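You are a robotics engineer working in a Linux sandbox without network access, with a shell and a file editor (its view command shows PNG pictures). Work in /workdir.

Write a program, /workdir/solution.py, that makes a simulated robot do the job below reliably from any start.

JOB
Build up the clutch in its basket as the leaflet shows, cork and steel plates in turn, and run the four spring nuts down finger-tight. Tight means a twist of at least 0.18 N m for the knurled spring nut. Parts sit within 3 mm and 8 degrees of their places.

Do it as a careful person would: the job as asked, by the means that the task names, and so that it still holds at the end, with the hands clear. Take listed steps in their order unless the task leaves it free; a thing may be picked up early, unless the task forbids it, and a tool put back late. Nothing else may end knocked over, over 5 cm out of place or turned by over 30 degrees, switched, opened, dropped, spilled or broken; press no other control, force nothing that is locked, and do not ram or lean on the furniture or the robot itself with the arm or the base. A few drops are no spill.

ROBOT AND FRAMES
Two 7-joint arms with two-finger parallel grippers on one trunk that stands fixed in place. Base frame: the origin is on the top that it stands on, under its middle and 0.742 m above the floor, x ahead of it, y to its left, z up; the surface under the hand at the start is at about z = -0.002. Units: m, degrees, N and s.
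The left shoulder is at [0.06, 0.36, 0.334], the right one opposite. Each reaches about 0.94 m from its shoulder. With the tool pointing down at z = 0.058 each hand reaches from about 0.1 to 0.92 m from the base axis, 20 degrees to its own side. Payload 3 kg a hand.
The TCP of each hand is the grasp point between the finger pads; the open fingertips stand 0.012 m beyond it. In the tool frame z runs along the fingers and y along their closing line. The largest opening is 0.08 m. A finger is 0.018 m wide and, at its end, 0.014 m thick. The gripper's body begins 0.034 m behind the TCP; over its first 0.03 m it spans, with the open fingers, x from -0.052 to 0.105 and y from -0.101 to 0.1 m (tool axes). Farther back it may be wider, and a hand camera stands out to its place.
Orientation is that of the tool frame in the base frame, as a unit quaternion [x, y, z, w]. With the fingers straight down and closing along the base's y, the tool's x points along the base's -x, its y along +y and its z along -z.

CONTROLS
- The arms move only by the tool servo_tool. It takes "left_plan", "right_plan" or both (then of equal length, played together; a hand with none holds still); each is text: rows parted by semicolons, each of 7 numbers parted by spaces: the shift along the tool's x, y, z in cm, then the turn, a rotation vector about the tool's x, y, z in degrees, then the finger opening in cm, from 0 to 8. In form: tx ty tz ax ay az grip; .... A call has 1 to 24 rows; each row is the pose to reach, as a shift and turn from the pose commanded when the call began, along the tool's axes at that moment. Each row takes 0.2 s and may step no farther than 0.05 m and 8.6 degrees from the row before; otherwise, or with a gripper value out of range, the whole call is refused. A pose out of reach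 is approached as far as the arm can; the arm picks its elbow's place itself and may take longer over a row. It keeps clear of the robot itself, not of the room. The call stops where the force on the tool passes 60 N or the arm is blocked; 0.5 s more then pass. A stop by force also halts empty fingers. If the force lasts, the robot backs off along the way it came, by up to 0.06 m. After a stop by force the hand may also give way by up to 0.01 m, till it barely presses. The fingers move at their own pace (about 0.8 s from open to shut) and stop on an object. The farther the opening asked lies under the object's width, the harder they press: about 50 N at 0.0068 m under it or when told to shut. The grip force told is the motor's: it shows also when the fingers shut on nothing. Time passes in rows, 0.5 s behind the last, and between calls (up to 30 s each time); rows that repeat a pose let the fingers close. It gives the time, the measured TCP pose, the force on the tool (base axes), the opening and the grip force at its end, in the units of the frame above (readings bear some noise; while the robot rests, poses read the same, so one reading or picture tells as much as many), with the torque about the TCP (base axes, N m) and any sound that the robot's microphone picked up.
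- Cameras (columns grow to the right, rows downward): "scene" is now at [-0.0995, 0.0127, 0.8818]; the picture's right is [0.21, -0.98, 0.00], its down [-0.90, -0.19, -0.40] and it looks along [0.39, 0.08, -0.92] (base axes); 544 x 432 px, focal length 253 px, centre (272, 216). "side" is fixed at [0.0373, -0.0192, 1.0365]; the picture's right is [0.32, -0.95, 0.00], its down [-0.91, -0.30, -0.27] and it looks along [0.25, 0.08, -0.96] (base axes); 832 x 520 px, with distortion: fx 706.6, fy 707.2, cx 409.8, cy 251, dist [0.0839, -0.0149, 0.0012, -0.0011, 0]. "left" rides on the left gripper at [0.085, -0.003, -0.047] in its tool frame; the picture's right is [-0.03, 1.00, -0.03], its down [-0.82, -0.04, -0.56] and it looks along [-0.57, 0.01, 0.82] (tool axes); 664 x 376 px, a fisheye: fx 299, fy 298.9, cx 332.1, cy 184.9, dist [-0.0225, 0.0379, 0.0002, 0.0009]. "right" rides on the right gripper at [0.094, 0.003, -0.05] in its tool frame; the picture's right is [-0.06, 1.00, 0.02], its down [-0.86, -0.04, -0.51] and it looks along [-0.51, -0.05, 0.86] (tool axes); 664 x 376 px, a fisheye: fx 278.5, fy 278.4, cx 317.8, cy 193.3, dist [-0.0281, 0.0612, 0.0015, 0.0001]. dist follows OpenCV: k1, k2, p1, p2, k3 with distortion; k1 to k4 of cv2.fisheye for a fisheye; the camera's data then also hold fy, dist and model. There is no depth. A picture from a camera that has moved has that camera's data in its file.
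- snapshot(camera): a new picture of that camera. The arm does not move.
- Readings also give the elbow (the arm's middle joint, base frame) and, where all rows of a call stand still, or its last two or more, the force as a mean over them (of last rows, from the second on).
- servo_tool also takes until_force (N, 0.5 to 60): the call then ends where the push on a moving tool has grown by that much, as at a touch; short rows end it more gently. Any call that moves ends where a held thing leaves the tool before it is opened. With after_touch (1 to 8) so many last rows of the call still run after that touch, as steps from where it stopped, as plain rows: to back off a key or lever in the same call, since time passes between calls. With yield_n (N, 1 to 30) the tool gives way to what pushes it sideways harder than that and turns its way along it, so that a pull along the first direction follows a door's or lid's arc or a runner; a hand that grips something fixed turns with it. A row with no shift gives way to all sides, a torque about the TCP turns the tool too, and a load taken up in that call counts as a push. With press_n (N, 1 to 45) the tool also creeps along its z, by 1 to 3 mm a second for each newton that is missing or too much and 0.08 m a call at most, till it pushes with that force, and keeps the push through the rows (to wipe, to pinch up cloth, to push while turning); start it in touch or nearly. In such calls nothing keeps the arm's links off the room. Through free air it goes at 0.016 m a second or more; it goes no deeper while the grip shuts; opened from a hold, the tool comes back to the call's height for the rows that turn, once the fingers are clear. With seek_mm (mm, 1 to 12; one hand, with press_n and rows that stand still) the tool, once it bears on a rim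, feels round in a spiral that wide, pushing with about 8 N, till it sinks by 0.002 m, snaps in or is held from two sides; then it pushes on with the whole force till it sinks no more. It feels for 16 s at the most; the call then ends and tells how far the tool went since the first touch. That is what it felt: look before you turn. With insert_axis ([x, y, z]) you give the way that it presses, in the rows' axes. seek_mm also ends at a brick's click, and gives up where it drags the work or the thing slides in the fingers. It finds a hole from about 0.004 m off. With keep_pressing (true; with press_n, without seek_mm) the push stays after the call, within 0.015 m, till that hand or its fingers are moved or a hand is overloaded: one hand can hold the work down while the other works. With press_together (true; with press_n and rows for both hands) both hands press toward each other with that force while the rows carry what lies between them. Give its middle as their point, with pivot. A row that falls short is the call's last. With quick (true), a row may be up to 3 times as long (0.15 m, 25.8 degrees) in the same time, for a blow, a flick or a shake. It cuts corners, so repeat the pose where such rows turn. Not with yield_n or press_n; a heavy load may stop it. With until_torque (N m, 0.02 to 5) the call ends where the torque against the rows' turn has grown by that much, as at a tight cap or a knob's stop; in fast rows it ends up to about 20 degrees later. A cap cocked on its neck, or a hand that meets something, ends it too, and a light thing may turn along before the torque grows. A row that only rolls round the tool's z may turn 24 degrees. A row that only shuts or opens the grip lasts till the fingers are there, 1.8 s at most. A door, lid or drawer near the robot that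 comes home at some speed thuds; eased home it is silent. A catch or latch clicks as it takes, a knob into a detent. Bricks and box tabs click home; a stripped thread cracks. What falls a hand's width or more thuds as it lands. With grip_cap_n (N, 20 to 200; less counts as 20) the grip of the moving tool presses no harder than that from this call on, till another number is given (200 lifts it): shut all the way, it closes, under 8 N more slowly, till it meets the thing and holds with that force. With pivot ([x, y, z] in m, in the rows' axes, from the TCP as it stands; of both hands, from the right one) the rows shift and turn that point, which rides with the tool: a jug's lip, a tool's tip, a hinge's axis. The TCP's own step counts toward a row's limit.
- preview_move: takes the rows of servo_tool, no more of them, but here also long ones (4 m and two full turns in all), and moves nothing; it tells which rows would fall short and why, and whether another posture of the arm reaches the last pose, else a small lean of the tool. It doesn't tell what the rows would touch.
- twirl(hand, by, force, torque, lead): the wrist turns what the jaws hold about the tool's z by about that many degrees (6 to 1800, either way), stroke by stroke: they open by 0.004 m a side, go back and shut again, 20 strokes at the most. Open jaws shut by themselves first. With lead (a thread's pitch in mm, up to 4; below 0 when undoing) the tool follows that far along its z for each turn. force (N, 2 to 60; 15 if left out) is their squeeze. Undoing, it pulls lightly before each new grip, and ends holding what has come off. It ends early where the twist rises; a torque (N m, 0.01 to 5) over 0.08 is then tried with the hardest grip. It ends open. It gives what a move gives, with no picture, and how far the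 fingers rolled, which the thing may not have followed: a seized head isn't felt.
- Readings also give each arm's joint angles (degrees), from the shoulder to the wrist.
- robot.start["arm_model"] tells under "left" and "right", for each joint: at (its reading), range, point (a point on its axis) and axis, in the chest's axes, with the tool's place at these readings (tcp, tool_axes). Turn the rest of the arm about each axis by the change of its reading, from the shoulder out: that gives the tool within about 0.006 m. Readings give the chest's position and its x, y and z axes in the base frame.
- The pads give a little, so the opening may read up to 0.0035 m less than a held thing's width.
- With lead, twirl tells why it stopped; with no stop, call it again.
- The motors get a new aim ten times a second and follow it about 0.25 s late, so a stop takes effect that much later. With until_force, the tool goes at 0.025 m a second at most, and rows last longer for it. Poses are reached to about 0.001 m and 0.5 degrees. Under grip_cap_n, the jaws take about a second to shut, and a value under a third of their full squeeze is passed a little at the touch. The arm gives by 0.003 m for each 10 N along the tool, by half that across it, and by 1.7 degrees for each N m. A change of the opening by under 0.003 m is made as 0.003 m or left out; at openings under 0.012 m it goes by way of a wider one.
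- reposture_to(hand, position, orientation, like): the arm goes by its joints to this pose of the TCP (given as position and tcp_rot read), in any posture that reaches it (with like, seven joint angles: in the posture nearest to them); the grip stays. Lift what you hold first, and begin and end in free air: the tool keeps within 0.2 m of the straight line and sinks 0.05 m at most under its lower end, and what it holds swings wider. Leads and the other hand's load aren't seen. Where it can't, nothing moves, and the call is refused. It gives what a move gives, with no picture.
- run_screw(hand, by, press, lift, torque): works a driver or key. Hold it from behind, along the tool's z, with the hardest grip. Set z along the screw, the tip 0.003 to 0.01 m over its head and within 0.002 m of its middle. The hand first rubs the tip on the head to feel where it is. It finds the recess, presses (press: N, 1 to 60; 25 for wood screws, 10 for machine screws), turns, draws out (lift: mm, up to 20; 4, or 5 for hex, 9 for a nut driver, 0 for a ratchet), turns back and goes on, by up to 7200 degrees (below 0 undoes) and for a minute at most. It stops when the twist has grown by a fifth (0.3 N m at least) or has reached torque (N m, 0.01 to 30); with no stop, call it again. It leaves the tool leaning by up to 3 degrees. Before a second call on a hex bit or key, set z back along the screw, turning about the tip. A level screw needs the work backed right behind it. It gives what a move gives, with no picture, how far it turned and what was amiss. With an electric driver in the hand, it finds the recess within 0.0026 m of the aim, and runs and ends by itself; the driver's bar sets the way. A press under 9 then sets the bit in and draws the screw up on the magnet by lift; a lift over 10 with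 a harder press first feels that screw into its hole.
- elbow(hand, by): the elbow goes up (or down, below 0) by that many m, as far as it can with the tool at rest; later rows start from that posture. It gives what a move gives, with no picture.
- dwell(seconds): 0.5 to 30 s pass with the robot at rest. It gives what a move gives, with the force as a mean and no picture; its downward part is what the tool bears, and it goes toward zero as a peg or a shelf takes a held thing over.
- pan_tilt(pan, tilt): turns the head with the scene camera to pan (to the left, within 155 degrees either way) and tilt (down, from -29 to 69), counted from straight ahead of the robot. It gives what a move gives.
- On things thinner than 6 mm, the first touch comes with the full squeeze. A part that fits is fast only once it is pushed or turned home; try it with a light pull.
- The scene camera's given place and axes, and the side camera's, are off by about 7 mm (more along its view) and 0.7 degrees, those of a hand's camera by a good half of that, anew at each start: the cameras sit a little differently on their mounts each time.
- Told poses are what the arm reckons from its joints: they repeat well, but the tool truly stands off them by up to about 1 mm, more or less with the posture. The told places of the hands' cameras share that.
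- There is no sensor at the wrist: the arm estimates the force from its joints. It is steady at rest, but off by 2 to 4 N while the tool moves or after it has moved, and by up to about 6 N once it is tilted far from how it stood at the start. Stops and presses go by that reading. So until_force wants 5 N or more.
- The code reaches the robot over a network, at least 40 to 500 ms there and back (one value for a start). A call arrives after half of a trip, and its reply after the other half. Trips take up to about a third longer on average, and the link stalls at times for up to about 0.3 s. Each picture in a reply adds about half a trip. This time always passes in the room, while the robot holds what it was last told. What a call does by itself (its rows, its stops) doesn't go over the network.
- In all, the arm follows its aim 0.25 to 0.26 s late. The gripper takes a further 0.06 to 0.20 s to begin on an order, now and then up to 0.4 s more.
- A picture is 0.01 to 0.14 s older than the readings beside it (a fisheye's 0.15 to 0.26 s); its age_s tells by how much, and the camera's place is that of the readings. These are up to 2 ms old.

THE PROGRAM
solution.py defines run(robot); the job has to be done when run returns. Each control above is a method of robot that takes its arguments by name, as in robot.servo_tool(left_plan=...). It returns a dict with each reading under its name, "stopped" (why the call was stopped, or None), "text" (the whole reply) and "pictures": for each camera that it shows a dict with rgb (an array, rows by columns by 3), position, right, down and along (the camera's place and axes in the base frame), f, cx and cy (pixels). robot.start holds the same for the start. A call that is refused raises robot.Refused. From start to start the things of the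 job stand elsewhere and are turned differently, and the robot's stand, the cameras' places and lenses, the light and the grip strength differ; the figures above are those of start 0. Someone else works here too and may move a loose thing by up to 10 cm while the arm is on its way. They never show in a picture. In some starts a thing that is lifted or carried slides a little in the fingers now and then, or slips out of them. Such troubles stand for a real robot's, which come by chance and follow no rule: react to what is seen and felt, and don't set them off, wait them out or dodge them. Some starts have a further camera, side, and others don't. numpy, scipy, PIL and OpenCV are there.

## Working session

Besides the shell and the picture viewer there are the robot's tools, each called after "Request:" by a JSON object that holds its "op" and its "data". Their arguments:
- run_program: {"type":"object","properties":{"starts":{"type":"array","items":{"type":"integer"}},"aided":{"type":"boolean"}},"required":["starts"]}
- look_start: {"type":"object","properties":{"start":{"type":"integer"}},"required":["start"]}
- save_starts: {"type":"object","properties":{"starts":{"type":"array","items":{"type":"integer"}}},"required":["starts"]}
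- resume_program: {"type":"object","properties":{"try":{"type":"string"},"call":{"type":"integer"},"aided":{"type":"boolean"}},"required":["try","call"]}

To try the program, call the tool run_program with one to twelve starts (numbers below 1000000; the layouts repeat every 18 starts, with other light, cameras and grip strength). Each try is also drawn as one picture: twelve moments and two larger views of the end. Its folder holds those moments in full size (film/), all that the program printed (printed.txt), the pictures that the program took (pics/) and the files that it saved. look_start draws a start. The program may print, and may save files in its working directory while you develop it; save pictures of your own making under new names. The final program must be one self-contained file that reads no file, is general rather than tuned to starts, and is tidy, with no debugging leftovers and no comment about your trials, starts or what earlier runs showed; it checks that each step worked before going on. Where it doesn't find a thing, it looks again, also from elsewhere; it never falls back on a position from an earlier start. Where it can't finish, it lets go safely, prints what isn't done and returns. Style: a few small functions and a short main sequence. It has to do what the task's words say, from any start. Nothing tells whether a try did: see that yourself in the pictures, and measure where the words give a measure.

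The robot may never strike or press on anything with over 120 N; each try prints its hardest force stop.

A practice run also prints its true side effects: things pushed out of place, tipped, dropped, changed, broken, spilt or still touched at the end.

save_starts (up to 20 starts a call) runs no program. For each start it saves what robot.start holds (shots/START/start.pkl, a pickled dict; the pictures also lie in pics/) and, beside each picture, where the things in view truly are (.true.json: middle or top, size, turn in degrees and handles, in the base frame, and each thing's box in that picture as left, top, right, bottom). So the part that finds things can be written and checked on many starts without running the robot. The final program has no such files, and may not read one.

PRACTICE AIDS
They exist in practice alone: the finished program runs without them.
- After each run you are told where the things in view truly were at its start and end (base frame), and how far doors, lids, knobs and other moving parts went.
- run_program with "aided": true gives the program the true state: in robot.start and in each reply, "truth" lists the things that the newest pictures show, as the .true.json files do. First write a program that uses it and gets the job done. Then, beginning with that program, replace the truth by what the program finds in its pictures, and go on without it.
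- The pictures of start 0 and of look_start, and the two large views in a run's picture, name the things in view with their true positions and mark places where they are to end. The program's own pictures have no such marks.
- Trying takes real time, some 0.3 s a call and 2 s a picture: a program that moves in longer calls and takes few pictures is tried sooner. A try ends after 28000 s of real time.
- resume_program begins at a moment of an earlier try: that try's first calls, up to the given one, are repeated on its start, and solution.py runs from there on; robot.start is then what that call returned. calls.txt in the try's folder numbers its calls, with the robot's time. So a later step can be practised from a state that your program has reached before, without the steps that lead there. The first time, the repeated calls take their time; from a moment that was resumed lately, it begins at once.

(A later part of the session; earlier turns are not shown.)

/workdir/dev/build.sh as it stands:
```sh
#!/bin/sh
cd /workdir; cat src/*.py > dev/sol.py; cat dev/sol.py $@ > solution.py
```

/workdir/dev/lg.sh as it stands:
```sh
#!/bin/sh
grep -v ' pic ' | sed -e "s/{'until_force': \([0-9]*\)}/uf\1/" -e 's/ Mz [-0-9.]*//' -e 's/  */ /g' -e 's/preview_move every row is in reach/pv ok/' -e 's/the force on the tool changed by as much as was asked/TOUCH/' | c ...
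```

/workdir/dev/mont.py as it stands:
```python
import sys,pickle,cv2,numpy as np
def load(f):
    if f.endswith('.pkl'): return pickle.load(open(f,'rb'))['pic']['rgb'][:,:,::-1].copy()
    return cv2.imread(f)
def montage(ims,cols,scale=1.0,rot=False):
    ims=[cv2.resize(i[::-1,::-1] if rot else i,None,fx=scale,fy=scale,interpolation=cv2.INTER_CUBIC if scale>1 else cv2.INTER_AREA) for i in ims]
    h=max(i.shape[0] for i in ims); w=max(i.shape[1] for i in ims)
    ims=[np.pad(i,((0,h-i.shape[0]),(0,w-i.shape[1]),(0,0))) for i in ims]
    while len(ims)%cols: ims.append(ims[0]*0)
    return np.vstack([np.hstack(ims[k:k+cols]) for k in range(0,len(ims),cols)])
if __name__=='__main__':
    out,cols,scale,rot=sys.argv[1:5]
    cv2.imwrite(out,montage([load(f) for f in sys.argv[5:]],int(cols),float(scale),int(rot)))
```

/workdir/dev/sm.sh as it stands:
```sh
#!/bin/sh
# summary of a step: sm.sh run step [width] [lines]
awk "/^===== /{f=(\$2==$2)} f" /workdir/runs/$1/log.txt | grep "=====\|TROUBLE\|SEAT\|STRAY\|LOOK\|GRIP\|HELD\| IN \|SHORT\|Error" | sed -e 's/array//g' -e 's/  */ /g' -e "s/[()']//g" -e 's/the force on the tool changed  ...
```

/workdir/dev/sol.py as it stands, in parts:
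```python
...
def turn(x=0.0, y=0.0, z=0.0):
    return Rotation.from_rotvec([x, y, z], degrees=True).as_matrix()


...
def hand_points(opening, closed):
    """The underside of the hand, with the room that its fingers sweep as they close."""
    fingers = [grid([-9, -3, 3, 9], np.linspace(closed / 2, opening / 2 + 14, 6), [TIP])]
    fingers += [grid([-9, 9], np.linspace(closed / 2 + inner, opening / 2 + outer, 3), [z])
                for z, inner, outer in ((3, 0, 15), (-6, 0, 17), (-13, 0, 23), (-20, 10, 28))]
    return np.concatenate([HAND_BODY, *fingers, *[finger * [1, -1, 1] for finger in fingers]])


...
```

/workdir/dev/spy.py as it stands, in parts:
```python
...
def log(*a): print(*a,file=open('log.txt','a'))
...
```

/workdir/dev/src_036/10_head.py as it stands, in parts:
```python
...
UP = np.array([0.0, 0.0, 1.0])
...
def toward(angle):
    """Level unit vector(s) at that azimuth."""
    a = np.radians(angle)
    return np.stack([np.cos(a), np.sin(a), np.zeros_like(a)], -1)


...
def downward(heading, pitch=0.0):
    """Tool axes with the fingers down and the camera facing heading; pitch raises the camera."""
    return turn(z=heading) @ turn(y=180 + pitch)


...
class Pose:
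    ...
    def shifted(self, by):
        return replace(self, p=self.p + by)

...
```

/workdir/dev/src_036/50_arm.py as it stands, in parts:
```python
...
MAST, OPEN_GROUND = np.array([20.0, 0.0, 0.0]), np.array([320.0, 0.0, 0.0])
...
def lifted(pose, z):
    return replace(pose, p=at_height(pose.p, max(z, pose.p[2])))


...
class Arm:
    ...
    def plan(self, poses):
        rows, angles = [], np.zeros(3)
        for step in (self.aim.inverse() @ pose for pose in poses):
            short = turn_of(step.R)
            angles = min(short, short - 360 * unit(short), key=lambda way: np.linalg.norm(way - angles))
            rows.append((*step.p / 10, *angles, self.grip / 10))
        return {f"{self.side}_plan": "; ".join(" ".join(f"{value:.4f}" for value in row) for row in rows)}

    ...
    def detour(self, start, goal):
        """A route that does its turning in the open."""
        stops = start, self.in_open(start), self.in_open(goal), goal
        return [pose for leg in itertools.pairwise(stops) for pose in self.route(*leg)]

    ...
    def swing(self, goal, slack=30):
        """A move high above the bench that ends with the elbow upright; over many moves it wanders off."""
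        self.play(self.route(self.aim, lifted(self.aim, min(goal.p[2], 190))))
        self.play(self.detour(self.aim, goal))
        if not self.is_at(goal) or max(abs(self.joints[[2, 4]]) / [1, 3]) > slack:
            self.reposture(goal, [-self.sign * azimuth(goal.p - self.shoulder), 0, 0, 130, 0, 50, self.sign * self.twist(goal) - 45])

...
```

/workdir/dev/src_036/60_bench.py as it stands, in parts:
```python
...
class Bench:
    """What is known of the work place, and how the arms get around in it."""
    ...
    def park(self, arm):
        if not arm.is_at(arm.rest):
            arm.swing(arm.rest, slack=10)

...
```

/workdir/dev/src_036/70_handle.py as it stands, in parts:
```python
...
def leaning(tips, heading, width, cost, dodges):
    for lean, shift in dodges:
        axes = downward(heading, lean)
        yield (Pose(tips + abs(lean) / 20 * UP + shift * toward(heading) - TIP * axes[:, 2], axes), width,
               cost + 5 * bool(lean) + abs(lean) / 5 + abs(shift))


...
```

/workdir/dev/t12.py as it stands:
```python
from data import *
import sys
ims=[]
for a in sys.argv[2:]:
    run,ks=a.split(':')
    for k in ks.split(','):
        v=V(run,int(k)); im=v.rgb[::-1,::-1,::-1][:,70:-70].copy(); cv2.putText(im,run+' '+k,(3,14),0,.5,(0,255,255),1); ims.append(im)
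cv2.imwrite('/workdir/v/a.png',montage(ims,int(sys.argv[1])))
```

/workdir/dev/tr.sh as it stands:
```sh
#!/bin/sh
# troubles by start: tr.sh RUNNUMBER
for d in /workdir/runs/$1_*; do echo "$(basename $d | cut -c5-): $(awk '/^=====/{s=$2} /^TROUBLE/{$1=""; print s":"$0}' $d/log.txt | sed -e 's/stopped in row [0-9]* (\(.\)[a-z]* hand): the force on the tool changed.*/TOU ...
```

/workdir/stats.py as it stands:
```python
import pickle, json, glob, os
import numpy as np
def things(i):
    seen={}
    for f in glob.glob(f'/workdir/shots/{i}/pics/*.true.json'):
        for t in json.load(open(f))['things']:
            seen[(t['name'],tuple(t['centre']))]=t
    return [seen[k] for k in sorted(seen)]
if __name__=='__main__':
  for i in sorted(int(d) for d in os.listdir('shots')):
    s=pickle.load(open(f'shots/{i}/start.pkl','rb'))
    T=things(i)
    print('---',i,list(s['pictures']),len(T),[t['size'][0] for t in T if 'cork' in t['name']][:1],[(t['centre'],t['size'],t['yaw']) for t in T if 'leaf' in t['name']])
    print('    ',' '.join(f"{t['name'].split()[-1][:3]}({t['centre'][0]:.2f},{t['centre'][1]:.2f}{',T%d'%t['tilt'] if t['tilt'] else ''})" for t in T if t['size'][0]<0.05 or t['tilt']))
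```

View /workdir/v/a.png

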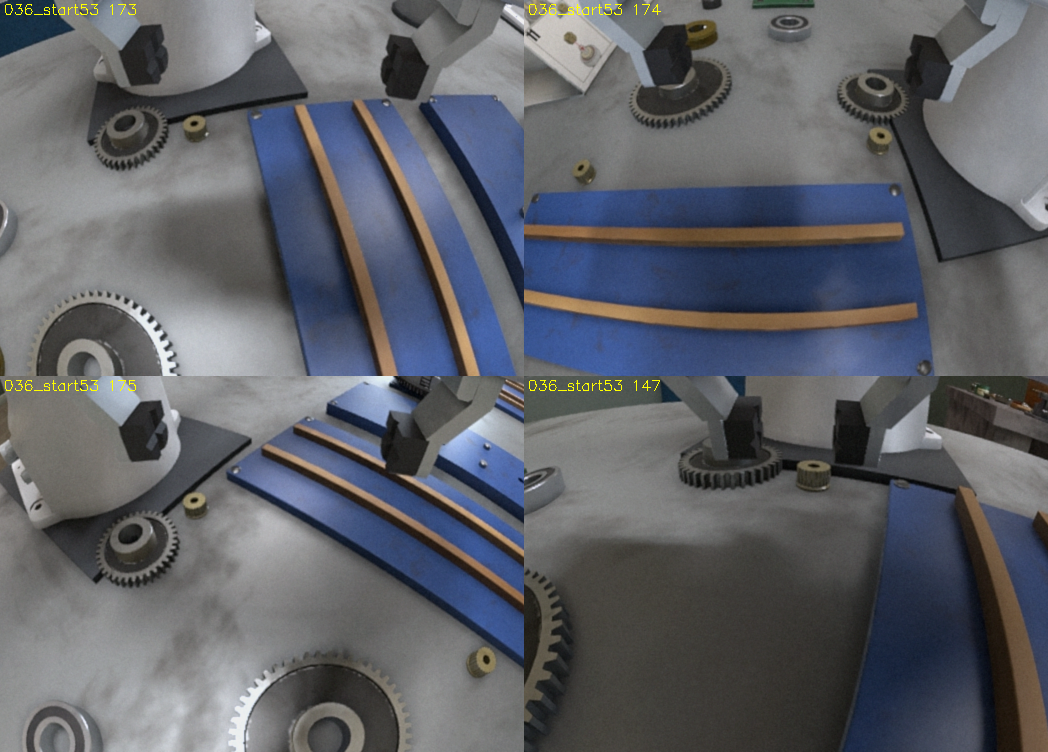

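View /workdir/runs/036_start53/film/09_1752s.png

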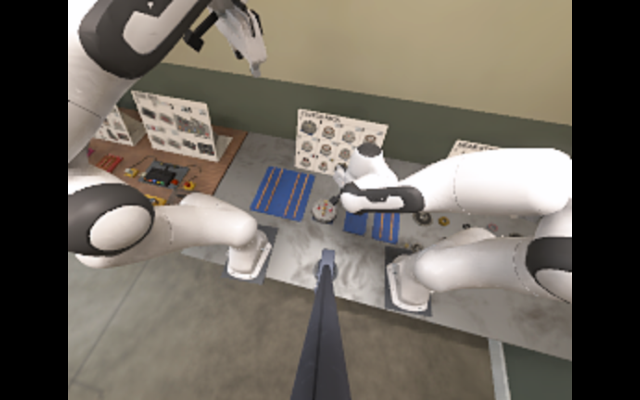

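```bash
cd /workdir; cat dev/test10.py; cat dev/t28.py
```

```text
# resume harness: the first FROM steps are done
def _run(robot):
    bench,goals=Bench(robot),leaflet_order()
    try:
        global find_basket
        fb=find_basket
        def find_basket(*a):
            B=Pose(*map(np.array,BASKET[:2]),BASKET[2]); bench.seated=[Part(g.kind,B@g.pose) for g in goals[:FROM]]; return B
        persist(bench.explore)
        for goal in goals[FROM:TO]: persist(install,bench,goal)
    except Trouble as t: print('Stopped',t)
    finally: withdraw(bench)
ATTEMPTS=2
from data import *
import sol
def dense(op):
    g=sol.grid; L=np.linspace
    f=[g(L(-9,9,7),L(op/2-3,op/2+o,8),[z]) for z,o in ((12,14),(9,14),(6,14.5),(3,15),(0,15.5),(-3,16),(-6,17),(-10,20),(-13,23),(-20,28),(-28,28))]
    f=np.concatenate(f+[x*[1,-1,1] for x in f])
    return f,np.concatenate([g(L(-30,30,21),L(-101,101,61),[-34]),*[sol.circle(r,-43,120)[0] for r in (34,38,42,46,50,52.5)],g(L(40,103,22),L(-20,20,14),[-42])])
def clear(b,P):
    q=b.basket.inverse()(P); r=np.hypot(*q[:,:2].T); z=q[:,2]; D=[np.maximum(r-R,z-t) for R,t in ((61.5,19),(55.5,46),(13.2,66))]
    D+=[np.maximum(sol.apart(q,27.7*sol.toward(a))-R,z-t) for a in range(0,360,90) for R,t in ((2.9,76),(7.8,64.5))]
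    return np.min(D)*b.basket.scale
for run in (sys.argv[2:] or layouts()):
    b=offline(run); print(run)
    for part in sorted(b.parts,key=lambda p:sol.apart(p.middle,b.basket.p)):
        r=sol.apart(part.middle,b.basket.p)/b.basket.scale
        if part.kind.marks or part.score<8: continue
        all_=b.parts; order=[sol.BUTTON,sol.SPRING,sol.NUT]
        b.parts=[p for p in all_ if p is not part and not p.kind.marks and (order.index(p.kind),sol.apart(p.middle,b.basket.p))>(order.index(part.kind),r*b.basket.scale)]
        poses,costs,w=sol.priced(b,sol.grips(part)); arm=b.best_arm(poses,costs); st=np.array([arm.strain(p) for p in poses]); k=np.argmin(costs+st); P=poses[k]
        lean=sol.turn_of(sol.downward(P.heading).T@P.R)[1]
        if costs[k]+st[k]>float(sys.argv[1]): print('  ',part.kind.name[-6:],part.middle[:2].round(),'t%d r%d'%(part.pose.tilt,r),arm.side[0],'h%d lean%d sh%.0f'%(sol.wrap(P.heading),round(lean),(P([0,0,12])-part.middle)@sol.toward(P.heading)),'cost %.0f strain %.0f'%(costs[k],st[k]),'clear %.1f %.1f'%tuple(clear(b,P(x)) for x in dense(w[k]+8)))
        b.parts=all_
```

```bash
cd /workdir && cat > dev/test11.py <<'EOF'

def run(robot):
    b=Bench(robot); L,R=b.arms
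    def probe(arm,heading,lean,az):
        out=toward(az); goal=None; res=[]
        for r in (170,155,140,128,116,105):
            tips=R.shoulder+r*out+3*UP
            goal=next(leaning(tips,az+heading,17,0,[(lean,0)]))[0]
            over=lifted(goal.shifted((250-r)*out),120)
            way=arm.detour(arm.aim,over)
            t=robot.preview_move(**arm.plan([*way[::len(way)//18+1],over,goal.shifted(30*UP),goal]))['text']
            n=len(way[::len(way)//18+1])
            if 'fall short' in t: log(arm.side,az,heading,lean,'fails at',r,'n',n,t[t.find('row'):][:230]); return
        log(arm.side,az,heading,lean,'all OK')
    for arm,H in ((L,[(180,-18),(180,-25),(180,-30),(160,-25),(200,-25),(0,42),(0,48),(-20,42),(20,42)]),(R,[(0,42),(0,48),(180,-25)])):
        arm.swing(Pose(OPEN_GROUND+230*UP,downward(-45*arm.sign)),slack=10)
        for az in (0,40):
            for h,l in H: probe(arm,h,l,az)
        b.park(arm)
EOF
sh dev/build.sh dev/spy.py dev/test11.py
```

```text
(no output)
```

Request:
{"op": "run_program", "data": {"starts": [0], "aided": true}}

```text
start 0: the program ran to its end; ended at 67 s after 103 calls; force stops 0; side effects: none; picture: runs/037_start0/film.png
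truly, at the start (base frame, m): cork-lined plate middle [0.244, 0.252, 0.019], turned -91.0 degrees; toothed steel plate middle [0.251, -0.239, 0.018], turned -81.0 degrees; cork-lined plate middle [0.251, 0.387, 0.019], turned -85.0 degrees; toothed steel plate middle [0.362, -0.244, 0.018], turned -106.0 degrees; cork-lined plate middle [0.385, 0.37, 0.019], turned -89.0 degrees; pressure plate middle [0.376, 0.251, 0.025], turned -94.0 degrees; brass thrust button middle [0.424, 0.056, 0.008], turned 25.0 degrees; clutch spring middle [0.315, 0.118, 0.008], turned 43.0 degrees; clutch spring middle [0.165, 0.083, 0.008], turned 96.0 degrees; clutch spring middle [0.407, -0.006, 0.008], turned 95.0 degrees; clutch spring middle [0.228, -0.325, 0.008], turned -78.0 degrees; knurled spring nut middle [0.386, 0.147, 0.004], turned 120.0 degrees; knurled spring nut middle [0.131, -0.199, 0.004], turned 5.0 degrees; knurled spring nut middle [0.439, 0.12, 0.004], turned 47.0 degrees; knurled spring nut middle [0.373, -0.075, 0.018], turned -105.0 degrees; clutch pack leaflet middle [0.572, 0.084, 0.138], turned -91.0 degrees
truly, at the end (base frame, m): cork-lined plate middle [0.244, 0.252, 0.019], turned -91.0 degrees; toothed steel plate middle [0.251, -0.239, 0.018], turned -81.0 degrees; cork-lined plate middle [0.251, 0.387, 0.019], turned -85.0 degrees; toothed steel plate middle [0.362, -0.244, 0.018], turned -106.0 degrees; cork-lined plate middle [0.385, 0.37, 0.019], turned -89.0 degrees; pressure plate middle [0.376, 0.251, 0.025], turned -94.0 degrees; brass thrust button middle [0.424, 0.056, 0.008], turned 25.0 degrees; clutch spring middle [0.315, 0.118, 0.008], turned 43.0 degrees; clutch spring middle [0.165, 0.083, 0.008], turned 96.0 degrees;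 clutch spring middle [0.407, -0.006, 0.008], turned 95.0 degrees; clutch spring middle [0.228, -0.325, 0.008], turned -78.0 degrees; knurled spring nut middle [0.386, 0.147, 0.004], turned 120.0 degrees; knurled spring nut middle [0.131, -0.199, 0.004], turned 5.0 degrees; knurled spring nut middle [0.439, 0.12, 0.004], turned 47.0 degrees; knurled spring nut middle [0.373, -0.075, 0.018], turned -105.0 degrees
```

```bash
cd /workdir && grep -v '^  #' runs/037_start0/log.txt | sed -e 's/the arm would meet//' -e 's/ and 0.0 degrees//' -e 's/no clear posture reaches the last pose from here/NOCLEAR/' | cut -c1-200
```

```text
left 0 180 -18 fails at 128 n 13 row 15, 16 (row 15:  the robot's body; short by 0.007 m; NOCLEAR; it does with the tool turned by [-10.0, 11.0, 3.0] degrees about the base axes)
left 0 180 -25 fails at 116 n 13 row 15, 16 (row 15:  the robot's body; short by 0.011 m; NOCLEAR; it does with the tool turned by [-10.0, 11.0, 4.0] degrees about the base axes)
left 0 180 -30 fails at 116 n 13 row 15, 16 (row 15:  the robot's body; short by 0.004 m; NOCLEAR; it does with the tool turned by [-9.0, 11.0, 5.0] degrees about the base axes)
left 0 160 -25 fails at 170 n 14 row 15, 16 (row 15: the arm is stretched; short by 0.023 m; another posture of the arm reaches the last pose)
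left 0 200 -25 fails at 128 n 11 row 14 (row 14:  the robot's body; short by 0.028 m; NOCLEAR; it does with the tool turned by [-13.0, 7.0, 4.0] degrees about the base axes)
left 0 0 42 fails at 170 n 16 row 16, 17, 18 (row 16: the arm is stretched; short by 0.024 m; another posture of the arm reaches the last pose)
left 0 0 48 fails at 170 n 16 row 15, 16, 17, 18, 19 (row 15: the arm is stretched; short by 0.015 m; NOCLEAR; it does with the tool turned by [-20.0, 0.0, 22.0] degrees about the base axes)
left 0 -20 42 fails at 170 n 16 row 13, 14, 15, 16, 17, 18, 19 (row 13: the arm is stretched; short by 0.01 m; NOCLEAR; it does with the tool turned by [-22.0, -15.0, 14.0] degrees about the base axes
left 0 20 42 fails at 128 n 17 row 19, 20 (row 19:  the robot's body; short by 0.007 m; NOCLEAR; it does with the tool turned by [-11.0, 7.0, 7.0] degrees about the base axes)
left 40 180 -18 fails at 128 n 16 row 18, 19 (row 18:  the robot's body; short by 0.01 m; NOCLEAR; it does with the tool turned by [-15.0, 2.0, 3.0] degrees about the base axes)
left 40 180 -25 fails at 116 n 17 row 19, 20 (row 19:  the robot's body; short by 0.014 m; NOCLEAR; it does with the tool turned by [-14.0, 2.0, 4.0] degrees about the base axes)
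left 40 180 -30 fails at 116 n 17 row 19, 20 (row 19:  the robot's body; short by 0.006 m; NOCLEAR; it does with the tool turned by [-14.0, 2.0, 5.0] degrees about the base axes)
left 40 160 -25 fails at 128 n 10 row 12, 13 (row 12:  the robot's body; short by 0.004 m; NOCLEAR; it does with the tool turned by [-13.0, -5.0, 6.0] degrees about the base axes)
left 40 200 -25 fails at 128 n 14 row 16, 17 (row 16:  the robot's body; short by 0.004 m; NOCLEAR; it does with the tool turned by [7.0, 12.0, -6.0] degrees about the base axes)
left 40 0 42 fails at 128 n 16 row 18, 19 (row 18:  the robot's body; short by 0.009 m; NOCLEAR; it does with the tool turned by [-13.0, 3.0, 7.0] degrees about the base axes)
left 40 0 48 fails at 116 n 16 row 18, 19 (row 18:  the robot's body; short by 0.008 m; NOCLEAR; it does with the tool turned by [-12.0, 4.0, 8.0] degrees about the base axes)
left 40 -20 42 fails at 128 n 14 row 16, 17 (row 16:  the robot's body; short by 0.01 m; NOCLEAR; it does with the tool turned by [-11.0, 7.0, 7.0] degrees about the base axes)
left 40 20 42 fails at 128 n 10 row 12, 13 (row 12:  the robot's body; short by 0.01 m; NOCLEAR; it does with the tool turned by [-13.0, -2.0, 7.0] degrees about the base axes)
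right 0 0 42 fails at 128 n 16 row 18, 19 (row 18:  the robot's body; short by 0.003 m; NOCLEAR; it does with the tool turned by [-8.0, 11.0, 7.0] degrees about the base axes)
right 0 0 48 fails at 116 n 17 row 19, 20 (row 19:  the robot's body; short by 0.004 m; NOCLEAR; it does with the tool turned by [-7.0, 11.0, 8.0] degrees about the base axes)
right 0 180 -25 fails at 170 n 14 row 16, 17 (row 16:  the robot's body; short by 0.023 m; another posture of the arm reaches the last pose)
right 40 0 42 fails at 128 n 11 row 13, 14 (row 13:  the robot's body; short by 0.007 m; NOCLEAR; it does with the tool turned by [-13.0, 3.0, 7.0] degrees about the base axes)
right 40 0 48 fails at 116 n 11 row 13, 14 (row 13:  the robot's body; short by 0.006 m; NOCLEAR; it does with the tool turned by [-12.0, 4.0, 8.0] degrees about the base axes)
right 40 180 -25 fails at 170 n 15 row 17 (row 17: joint 4, 7 at its end (1 is at the shoulder); short by 0.007 m; another posture of the arm reaches the last pose)
```

```bash
cd /workdir; sh dev/tr.sh 036 | grep start38; awk '/^===== /{f=($2==1)} f' runs/036_start38/log.txt | grep -B3 "TROUBLE stopped" | grep -v preview | sh dev/lg.sh | cut -c1-200 | head -24;  sh dev/sm.sh 036_start38 1 150 30 | grep LOOK; grep basket runs/036_start38/log.txt | head -1; cat dev/t22.py; cat dev/data.py
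```

```text
start38: 1:steel plate is not on its seat;4x1: TOUCHl;6: it found no way there; nothing moved;
 fit steel_outline 1 [-0.92 -0.29 -0. ] [ 0. 0. -0.] 0.53
 #280 t603 servo l uf12 [223.6 -67.8 30.8] h-52.6 [-19.1 20.15] F [0.0, 0.0, 1.4] w23.8 0.2 [ 80 30 -8 125 -8 51 30] TOUCH 
TROUBLE stopped in row 1 (left hand): TOUCH; the commanded pose now lies on the row's line, as far along as the tool got
--
 fit steel_outline 1 [-0.05 -0.36 0.12] [0. 0. 0.] 0.51
 #387 t853 servo l uf12 [285.1 -72.4 30.7] h-135.4 [18.7 20.3] F [1.0, -1.5, 2.1] w23.8 0.2 [ 60 33 6 119 -20 54 -58] TOUCH 
TROUBLE stopped in row 1 (left hand): TOUCH; the commanded pose now lies on the row's line, as far along as the tool got
--
 fit steel_outline 1 [-0.7 -0.11 0.15] [ 0. -0. -0.] 0.51
 #494 t1094 servo l uf12 [224. -67.9 30.7] h-52.6 [-19.14 20.3 ] F [3.0, -0.3, 2.9] w23.3 0.0 [ 83 31 -10 125 -6 51 28] TOUCH 
TROUBLE stopped in row 1 (left hand): TOUCH; the commanded pose now lies on the row's line, as far along as the tool got
--
 fit steel_outline 1 [-0. -0.22 0.14] [0. 0. 0.] 0.54
 #602 t1342 servo l uf12 [285. -72.1 30.6] h-135.0 [18.96 20.75] F [2.2, -0.9, 2.3] w22.8 0.0 [ 65 33 2 119 -17 54 -59] TOUCH 
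TROUBLE stopped in row 1 (left hand): TOUCH; the commanded pose now lies on the row's line, as far along as the tool got
 LOOK pic 37 steel [ 244 -282 13] t0 s15.4 -> steel [ 244 -283 14] t0 s14.9 [plate, [ 0.15, 0.24, -0.61], 0]
 LOOK pic 71 steel [257 -29 18] t28 s8.0 -> steel [257 -29 18] t28 s8.6 [plate, [-0.25, 0.21, -0.4 ], 28]
 LOOK pic 101 steel [257 -29 18] t28 s8.9 -> steel [257 -29 18] t28 s8.0 [plate, [-0.25, 0.1 , -0.45], 28]
 LOOK pic 131 steel [257 -29 19] t28 s8.5 -> steel [257 -29 18] t28 s8.1 [plate, [-0.36, 0.11, -0.47], 28]
 LOOK pic 161 steel [257 -29 19] t28 s8.4 -> steel [257 -29 19] t28 s9.0 [plate, [-0.26, 0.29, -0.58], 28]
   fit basket_outline 4 [-0.15  0.26 -0.43] [-0.   0.  -0.1] 0.52
from data import *
import sol,os
for d in sorted(glob.glob('/workdir/runs/'+sys.argv[1])):
    S={k:sol.Pose(*v) for k,v in pickle.load(open(d+'/state.pkl','rb')).items()}
    print(os.path.basename(d),S['B'].p,round(S['B'].heading),S['B'].scale)
    step=0
    for l in open(d+'/log.txt'):
        if l.startswith('====='): step=l.split()[1]
        if "until_force': 1" in l and ('as was asked' in l or 'limit' in l):
            m=re.search(r"#(\d+) t\d+ servo (\w) \{.*?\} \[(.*?)\] h(\S+) \[(.*?)\].* w(\S+)",l)
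            p=np.array(m[3].split(),float); ln=np.array(m[5].split(),float)
            P=sol.Pose(p,sol.downward(float(m[4]))@sol.turn(*ln)); B=S['left' if m[2]=='l' else 'right']
            st=P.inverse()(B([sol.POST_CIRCLE*sol.toward(a)+76*sol.UP for a in range(0,360,90)]))
            print(' ',step,m[1],m[2],p.round(),m[4],ln.round(),m[6],' '.join(str(s.round().astype(int).tolist()) for s in st[np.argsort(abs(st[:,0]))][:3]), 'LEFT' if 'left the tool' in l else '')
import glob,pickle,re,json,sys
import numpy as np
sys.path.insert(0,'/workdir')
from stats import things
def surveys():
    for f in sorted(glob.glob('/workdir/runs/00[78]_*/survey.pkl')):
        yield int(re.search(r'start(\d+)',f).group(1)), pickle.load(open(f,'rb'))
import cv2
from mont import montage
np.set_printoptions(precision=2,suppress=True,linewidth=170)
def mkviews(D):
    import sol
    return [sol.View(d['pic'],sol.Pose(d['p']*1000,d['R']),d['w']*1000) for d in D]
def calibrated(only=None):
    import sol
    C=pickle.load(open('/workdir/dev/cal.pkl','rb'))
    for n,S in surveys():
        if only and n not in only: continue
        yield n,{s:[v.correct(sol.Pose(*C[n,s][0]),C[n,s][1]) for v in mkviews(D)] for s,D in S.items()},np.concatenate([C[n,s][2] for s in S])
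def overlay(view,outline,pose,size=400,pad=1.25,label=None):
    P,T=outline(pose.inverse()(view.eye.p)); uv=view.project(pose(P))
    c=(uv.max(0)+uv.min(0))/2; h=np.ptp(uv,axis=0).max()*pad/2+3; k=size/2/h
    M=np.array([[-k,0,size/2+k*c[0]],[0,-k,size/2+k*c[1]]])
    im=cv2.warpAffine(view.rgb,M,(size,size),flags=cv2.INTER_CUBIC)[:,:,::-1].copy()
    for p,ok in zip(uv@M[:,:2].T+M[:,2],view.sees(uv)): cv2.circle(im,tuple(int(x) for x in np.round(p*8)),9,(0,255,0) if ok else (255,0,255),-1,cv2.LINE_AA,3)
    if label: cv2.putText(im,label,(3,13),0,.42,(0,0,0),3); cv2.putText(im,label,(3,13),0,.42,(0,255,255),1)
    return im
def loadview(f):
    import sol
    d=pickle.load(open(f,'rb')); v=object.__new__(sol.View)
    v.rgb=cv2.imdecode(d['rgb'],1); v.free=np.unpackbits(d['free'])[:v.rgb.size//3].reshape(v.rgb.shape[:2])
    for k in ('tool','told','eye'): setattr(v,k,sol.Pose(*d[k]))
    for k in ('opening','focal','centre','lens','side','truth','cal'): setattr(v,k,d[k])
    return v
def V(run,k): return loadview('/workdir/runs/%s/v%03d.pkl'%(run,k))
def bench(run,first=1):
    import sol
    views=[V(run,k) for k in range(first,first+18)]; clouds=[]
    for vs in (views[:9],views[9:]):
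        *o,c=sol.calibrate(vs); clouds.append(c)
        for v in vs: v.correct(*o)
    b=object.__new__(sol.Bench); b.chart=sol.Chart(*sol.BENCH_AREA,2); cloud=np.concatenate(clouds)
    b.basket=sol.find_basket(views,cloud); b.leaflet=sol.Leaflet(cloud,b.basket); b.take_stock(views); return b,views
def closeups(pattern='01[79]_*'):
    import os
    for d in sorted(glob.glob('/workdir/runs/'+pattern)):
        L=open(d+'/log.txt').read(); run=os.path.basename(d)
        for blk in L.split('===== ')[1:]:
            m=re.match(r'(.*?) \[(.*?)\] firstpic (\d+)',blk)
            pics=[int(x) for x in re.findall(r' pic (\d+)',blk)]
            yield run,m.group(1),np.array(m.group(2).split(),float),pics
def crop(view,p,half=24,size=200):
    c=view.project(p[None])[0]; h=half*view.focal[0]/np.linalg.norm(p-view.eye.p); k=size/2/h
    return cv2.warpAffine(view.rgb,np.array([[-k,0,size/2+k*c[0]],[0,-k,size/2+k*c[1]]]),(size,size),flags=cv2.INTER_CUBIC)[:,:,::-1].copy()
def seats(pattern='02*'):
    import os,sol
    for d in sorted(glob.glob('/workdir/runs/'+pattern)):
        if not os.path.exists(d+'/state.pkl'): continue
        S={k:sol.Pose(*v) for k,v in pickle.load(open(d+'/state.pkl','rb')).items()}; run=os.path.basename(d)
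        for n,k in re.findall(r'SEAT (\d+) pic (\d+)',open(d+'/log.txt').read()):
            vs=[V(run,int(k)-1),V(run,int(k))]
            yield run,int(n),vs,S[vs[0].side]
KN={'cork-':'CORK','tooth':'STEEL','press':'PLATE','brass':'BUTTON','clutc':'SPRING','knurl':'NUT'}
def truths(vs):
    import sol
    T={}
    for v in vs:
        for t in v.truth or []:
            if t['name'][:5] in KN and 'leaflet' not in t['name']: T[t['name'],tuple(t['centre'])]=(getattr(sol,KN[t['name'][:5]]),np.array(t['centre'])*1000,t['tilt'],t['yaw'])
    return list(T.values())
def seats3(pattern='021*'):
    import os,sol
    for d in sorted(glob.glob('/workdir/runs/'+pattern)):
        if not os.path.exists(d+'/state.pkl'): continue
        S={k:sol.Pose(*v) for k,v in pickle.load(open(d+'/state.pkl','rb')).items()}; run=os.path.basename(d)
        for n,k,ok in re.findall(r'SEAT (\d+) pic (\d+) (\w+)',open(d+'/log.txt').read()):
            yield run,int(n),int(k),ok=='True',S
def offline(run):
    """bench rebuilt from a run's first tour (cached)"""
    import sol,os
    f='/workdir/dev/cache/%s.pkl'%run; os.makedirs('/workdir/dev/cache',exist_ok=True)
    views=[V(run,k) for k in range(1,19)]
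    b=object.__new__(sol.Bench); b.chart=sol.Chart(*sol.BENCH_AREA,2); b.arms=[]; b.seated=[]; b.tried=[]; b.berths=[]; b.whim=np.random.default_rng(0)
    for side in 'left','right':
        a=object.__new__(sol.Arm); a.call=lambda *x:None; sol.Arm.__init__(a,None,side); a.pose=a.aim=a.rest; b.arms.append(a)
    KK=[sol.CORK,sol.STEEL,sol.PLATE,sol.BUTTON,sol.SPRING,sol.NUT]; T=lambda P:(P.p,P.R,P.scale)
    if not os.path.exists(f):
        C=[sol.calibrate(vs) for vs in (views[:9],views[9:])]
        for i,v in enumerate(views): v.correct(*C[i//9][:2])
        cloud=np.concatenate([c[2] for c in C]); b.basket=sol.find_basket(views,cloud); b.leaflet=sol.Leaflet(cloud,b.basket); b.take_stock(views)
        pickle.dump(([(T(c[0]),c[1]) for c in C],cloud,T(b.basket),[(KK.index(p.kind),T(p.pose),p.score) for p in b.parts]),open(f,'wb'))
        return b
    C,cloud,B,parts=pickle.load(open(f,'rb')); b.basket=sol.Pose(*B); b.leaflet=sol.Leaflet(cloud,b.basket); b.parts=[sol.Part(KK[k],sol.Pose(*P),s) for k,P,s in parts]
    for i,v in enumerate(views):
        v.correct(sol.Pose(*C[i//9][0]),C[i//9][1]); v.hide(b.basket(sol.join(sol.circle(37,76,16),sol.circle(57,44,16),sol.circle(60,15,16))[0]))
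    b.fixtures=sol.fixture_heights(b.chart,views,b.basket,b.obstacles()); return b
def layouts():
    import os
    R={}
    for d in sorted(glob.glob('/workdir/runs/0[12][0-9]_*')):
        if os.path.exists(d+'/state.pkl') and os.path.exists(d+'/v018.pkl') and int(os.path.basename(d)[:3]) in (20,21,23): R[int(re.search(r'start(\d+)',d)[1])%18]=os.path.basename(d)
    return [R[k] for k in sorted(R)]
```

```bash
cd /workdir/dev && python3 t12.py 2 036_start38:70,71,72,162 && python3 - <<'EOF'
from data import *
import sol
S={k:sol.Pose(*v) for k,v in pickle.load(open('/workdir/runs/036_start38/state.pkl','rb')).items()}; B=S['left']; print(B.p,B.scale)
for p,h,l in (([223.6,-67.8,30.8],-52.6,[-19.1,20.15]),([285.1,-72.4,30.7],-135.4,[18.7,20.3])):
    P=sol.Pose(np.array(p),sol.downward(h)@sol.turn(*l)); H=sol.hand_points(23.8,14); W=P(H)
    k=np.argsort(W[:len(sol.HAND_BODY),2])[:3]; print(H[k],W[k].round()); k=np.argsort(W[:,2])[:2]; print(H[k],W[k].round(1))
EOF
awk '/^===== /{f=($2==1)} f' ../runs/036_start38/log.txt | grep -A12 "LOOK pic 191" | grep -v preview | sh lg.sh | cut -c1-170
```

```text
[261.51  28.66  -6.94] 1.023277254303249
[[ -30.  -101.   -34. ]
 [ -30.   -90.9  -34. ]
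 [ -20.  -101.   -34. ]] [[ 161. -158.   18.]
 [ 169. -153.   22.]
 [ 155. -151.   22.]]
[[ -9.   -25.9   12.  ]
 [ -9.   -22.12  12.  ]] [[209.4 -82.3   8.8]
 [212.3 -80.3  10.1]]
[[-30.  101.  -34. ]
 [-30.   90.9 -34. ]
 [-20.  101.  -34. ]] [[ 334. -171.   19.]
 [ 327. -164.   22.]
 [ 341. -165.   22.]]
[[-9.   25.9  12.  ]
 [-9.   22.12 12.  ]] [[297.3 -88.9   8.9]
 [294.6 -86.5  10.1]]
 #703 t1575 servo l [298.1 -45.4 112. ] h-107.3 [ 6.84 27.62] F [1.5, 0.9, 1.2] w79.9 0.0 [ 61 21 3 124 -17 61 -33] 
 #704 t1579 servo l uf12 [296.8 -59.1 45.2] h-107.5 [ 6.78 27.35] F [1.0, -0.4, 0.3] w23.3 0.0 [ 63 30 2 121 -18 55 -31] 
 fit steel_outline 1 [-0.47 -0.52 0.22] [-0. 0. 0.] 0.50
 #706 t1581 servo l uf12 [296.9 -51.6 32.4] h-107.5 [ 6.78 27.35] F [0.2, 0.1, 1.1] w23.3 0.1 [ 62 31 2 122 -18 53 -31] 
 #707 t1582 servo l [297.6 -51.8 31.5] h-107.5 [ 6.85 27.26] F [-0.1, 0.4, 0.7] w23.3 0.0 [ 62 32 2 122 -18 53 -31] 
 #708 t1585 servo l uf7 [298. -46.7 20.6] h-107.5 [ 6.74 27.18] F [-0.2, -3.8, 2.1] w23.3 0.1 [ 62 33 1 122 -19 51 -30] 
 #709 t1586 servo l {'grip_cap_n': 200} [298. -45. 19.9] h-107.4 [ 6.81 27.28] F [0.2, -1.3, 1.1] w13.0 63.2 [ 62 33 1 122 -19 51 -30] 
 GRIP steel [257 -29 18] t28 s7.3 w13.0 [ -0.42 -43.26 8.53] h-120.0 ax[-0.11 -0.11] s1.023
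 #710 t1589 servo l uf20 [297.7 -45.1 44.2] h-107.4 [ 6.81 27.28] F [1.8, 2.4, -0.5] w13.0 63.0 [ 62 29 2 124 -18 54 -31] 
 #711 t1590 servo l [298. -45.2 112.4] h-107.4 [ 6.73 27.21] F [1.8, 0.9, -0.6] w13.0 62.9 [ 61 20 3 125 -17 61 -33] 
```

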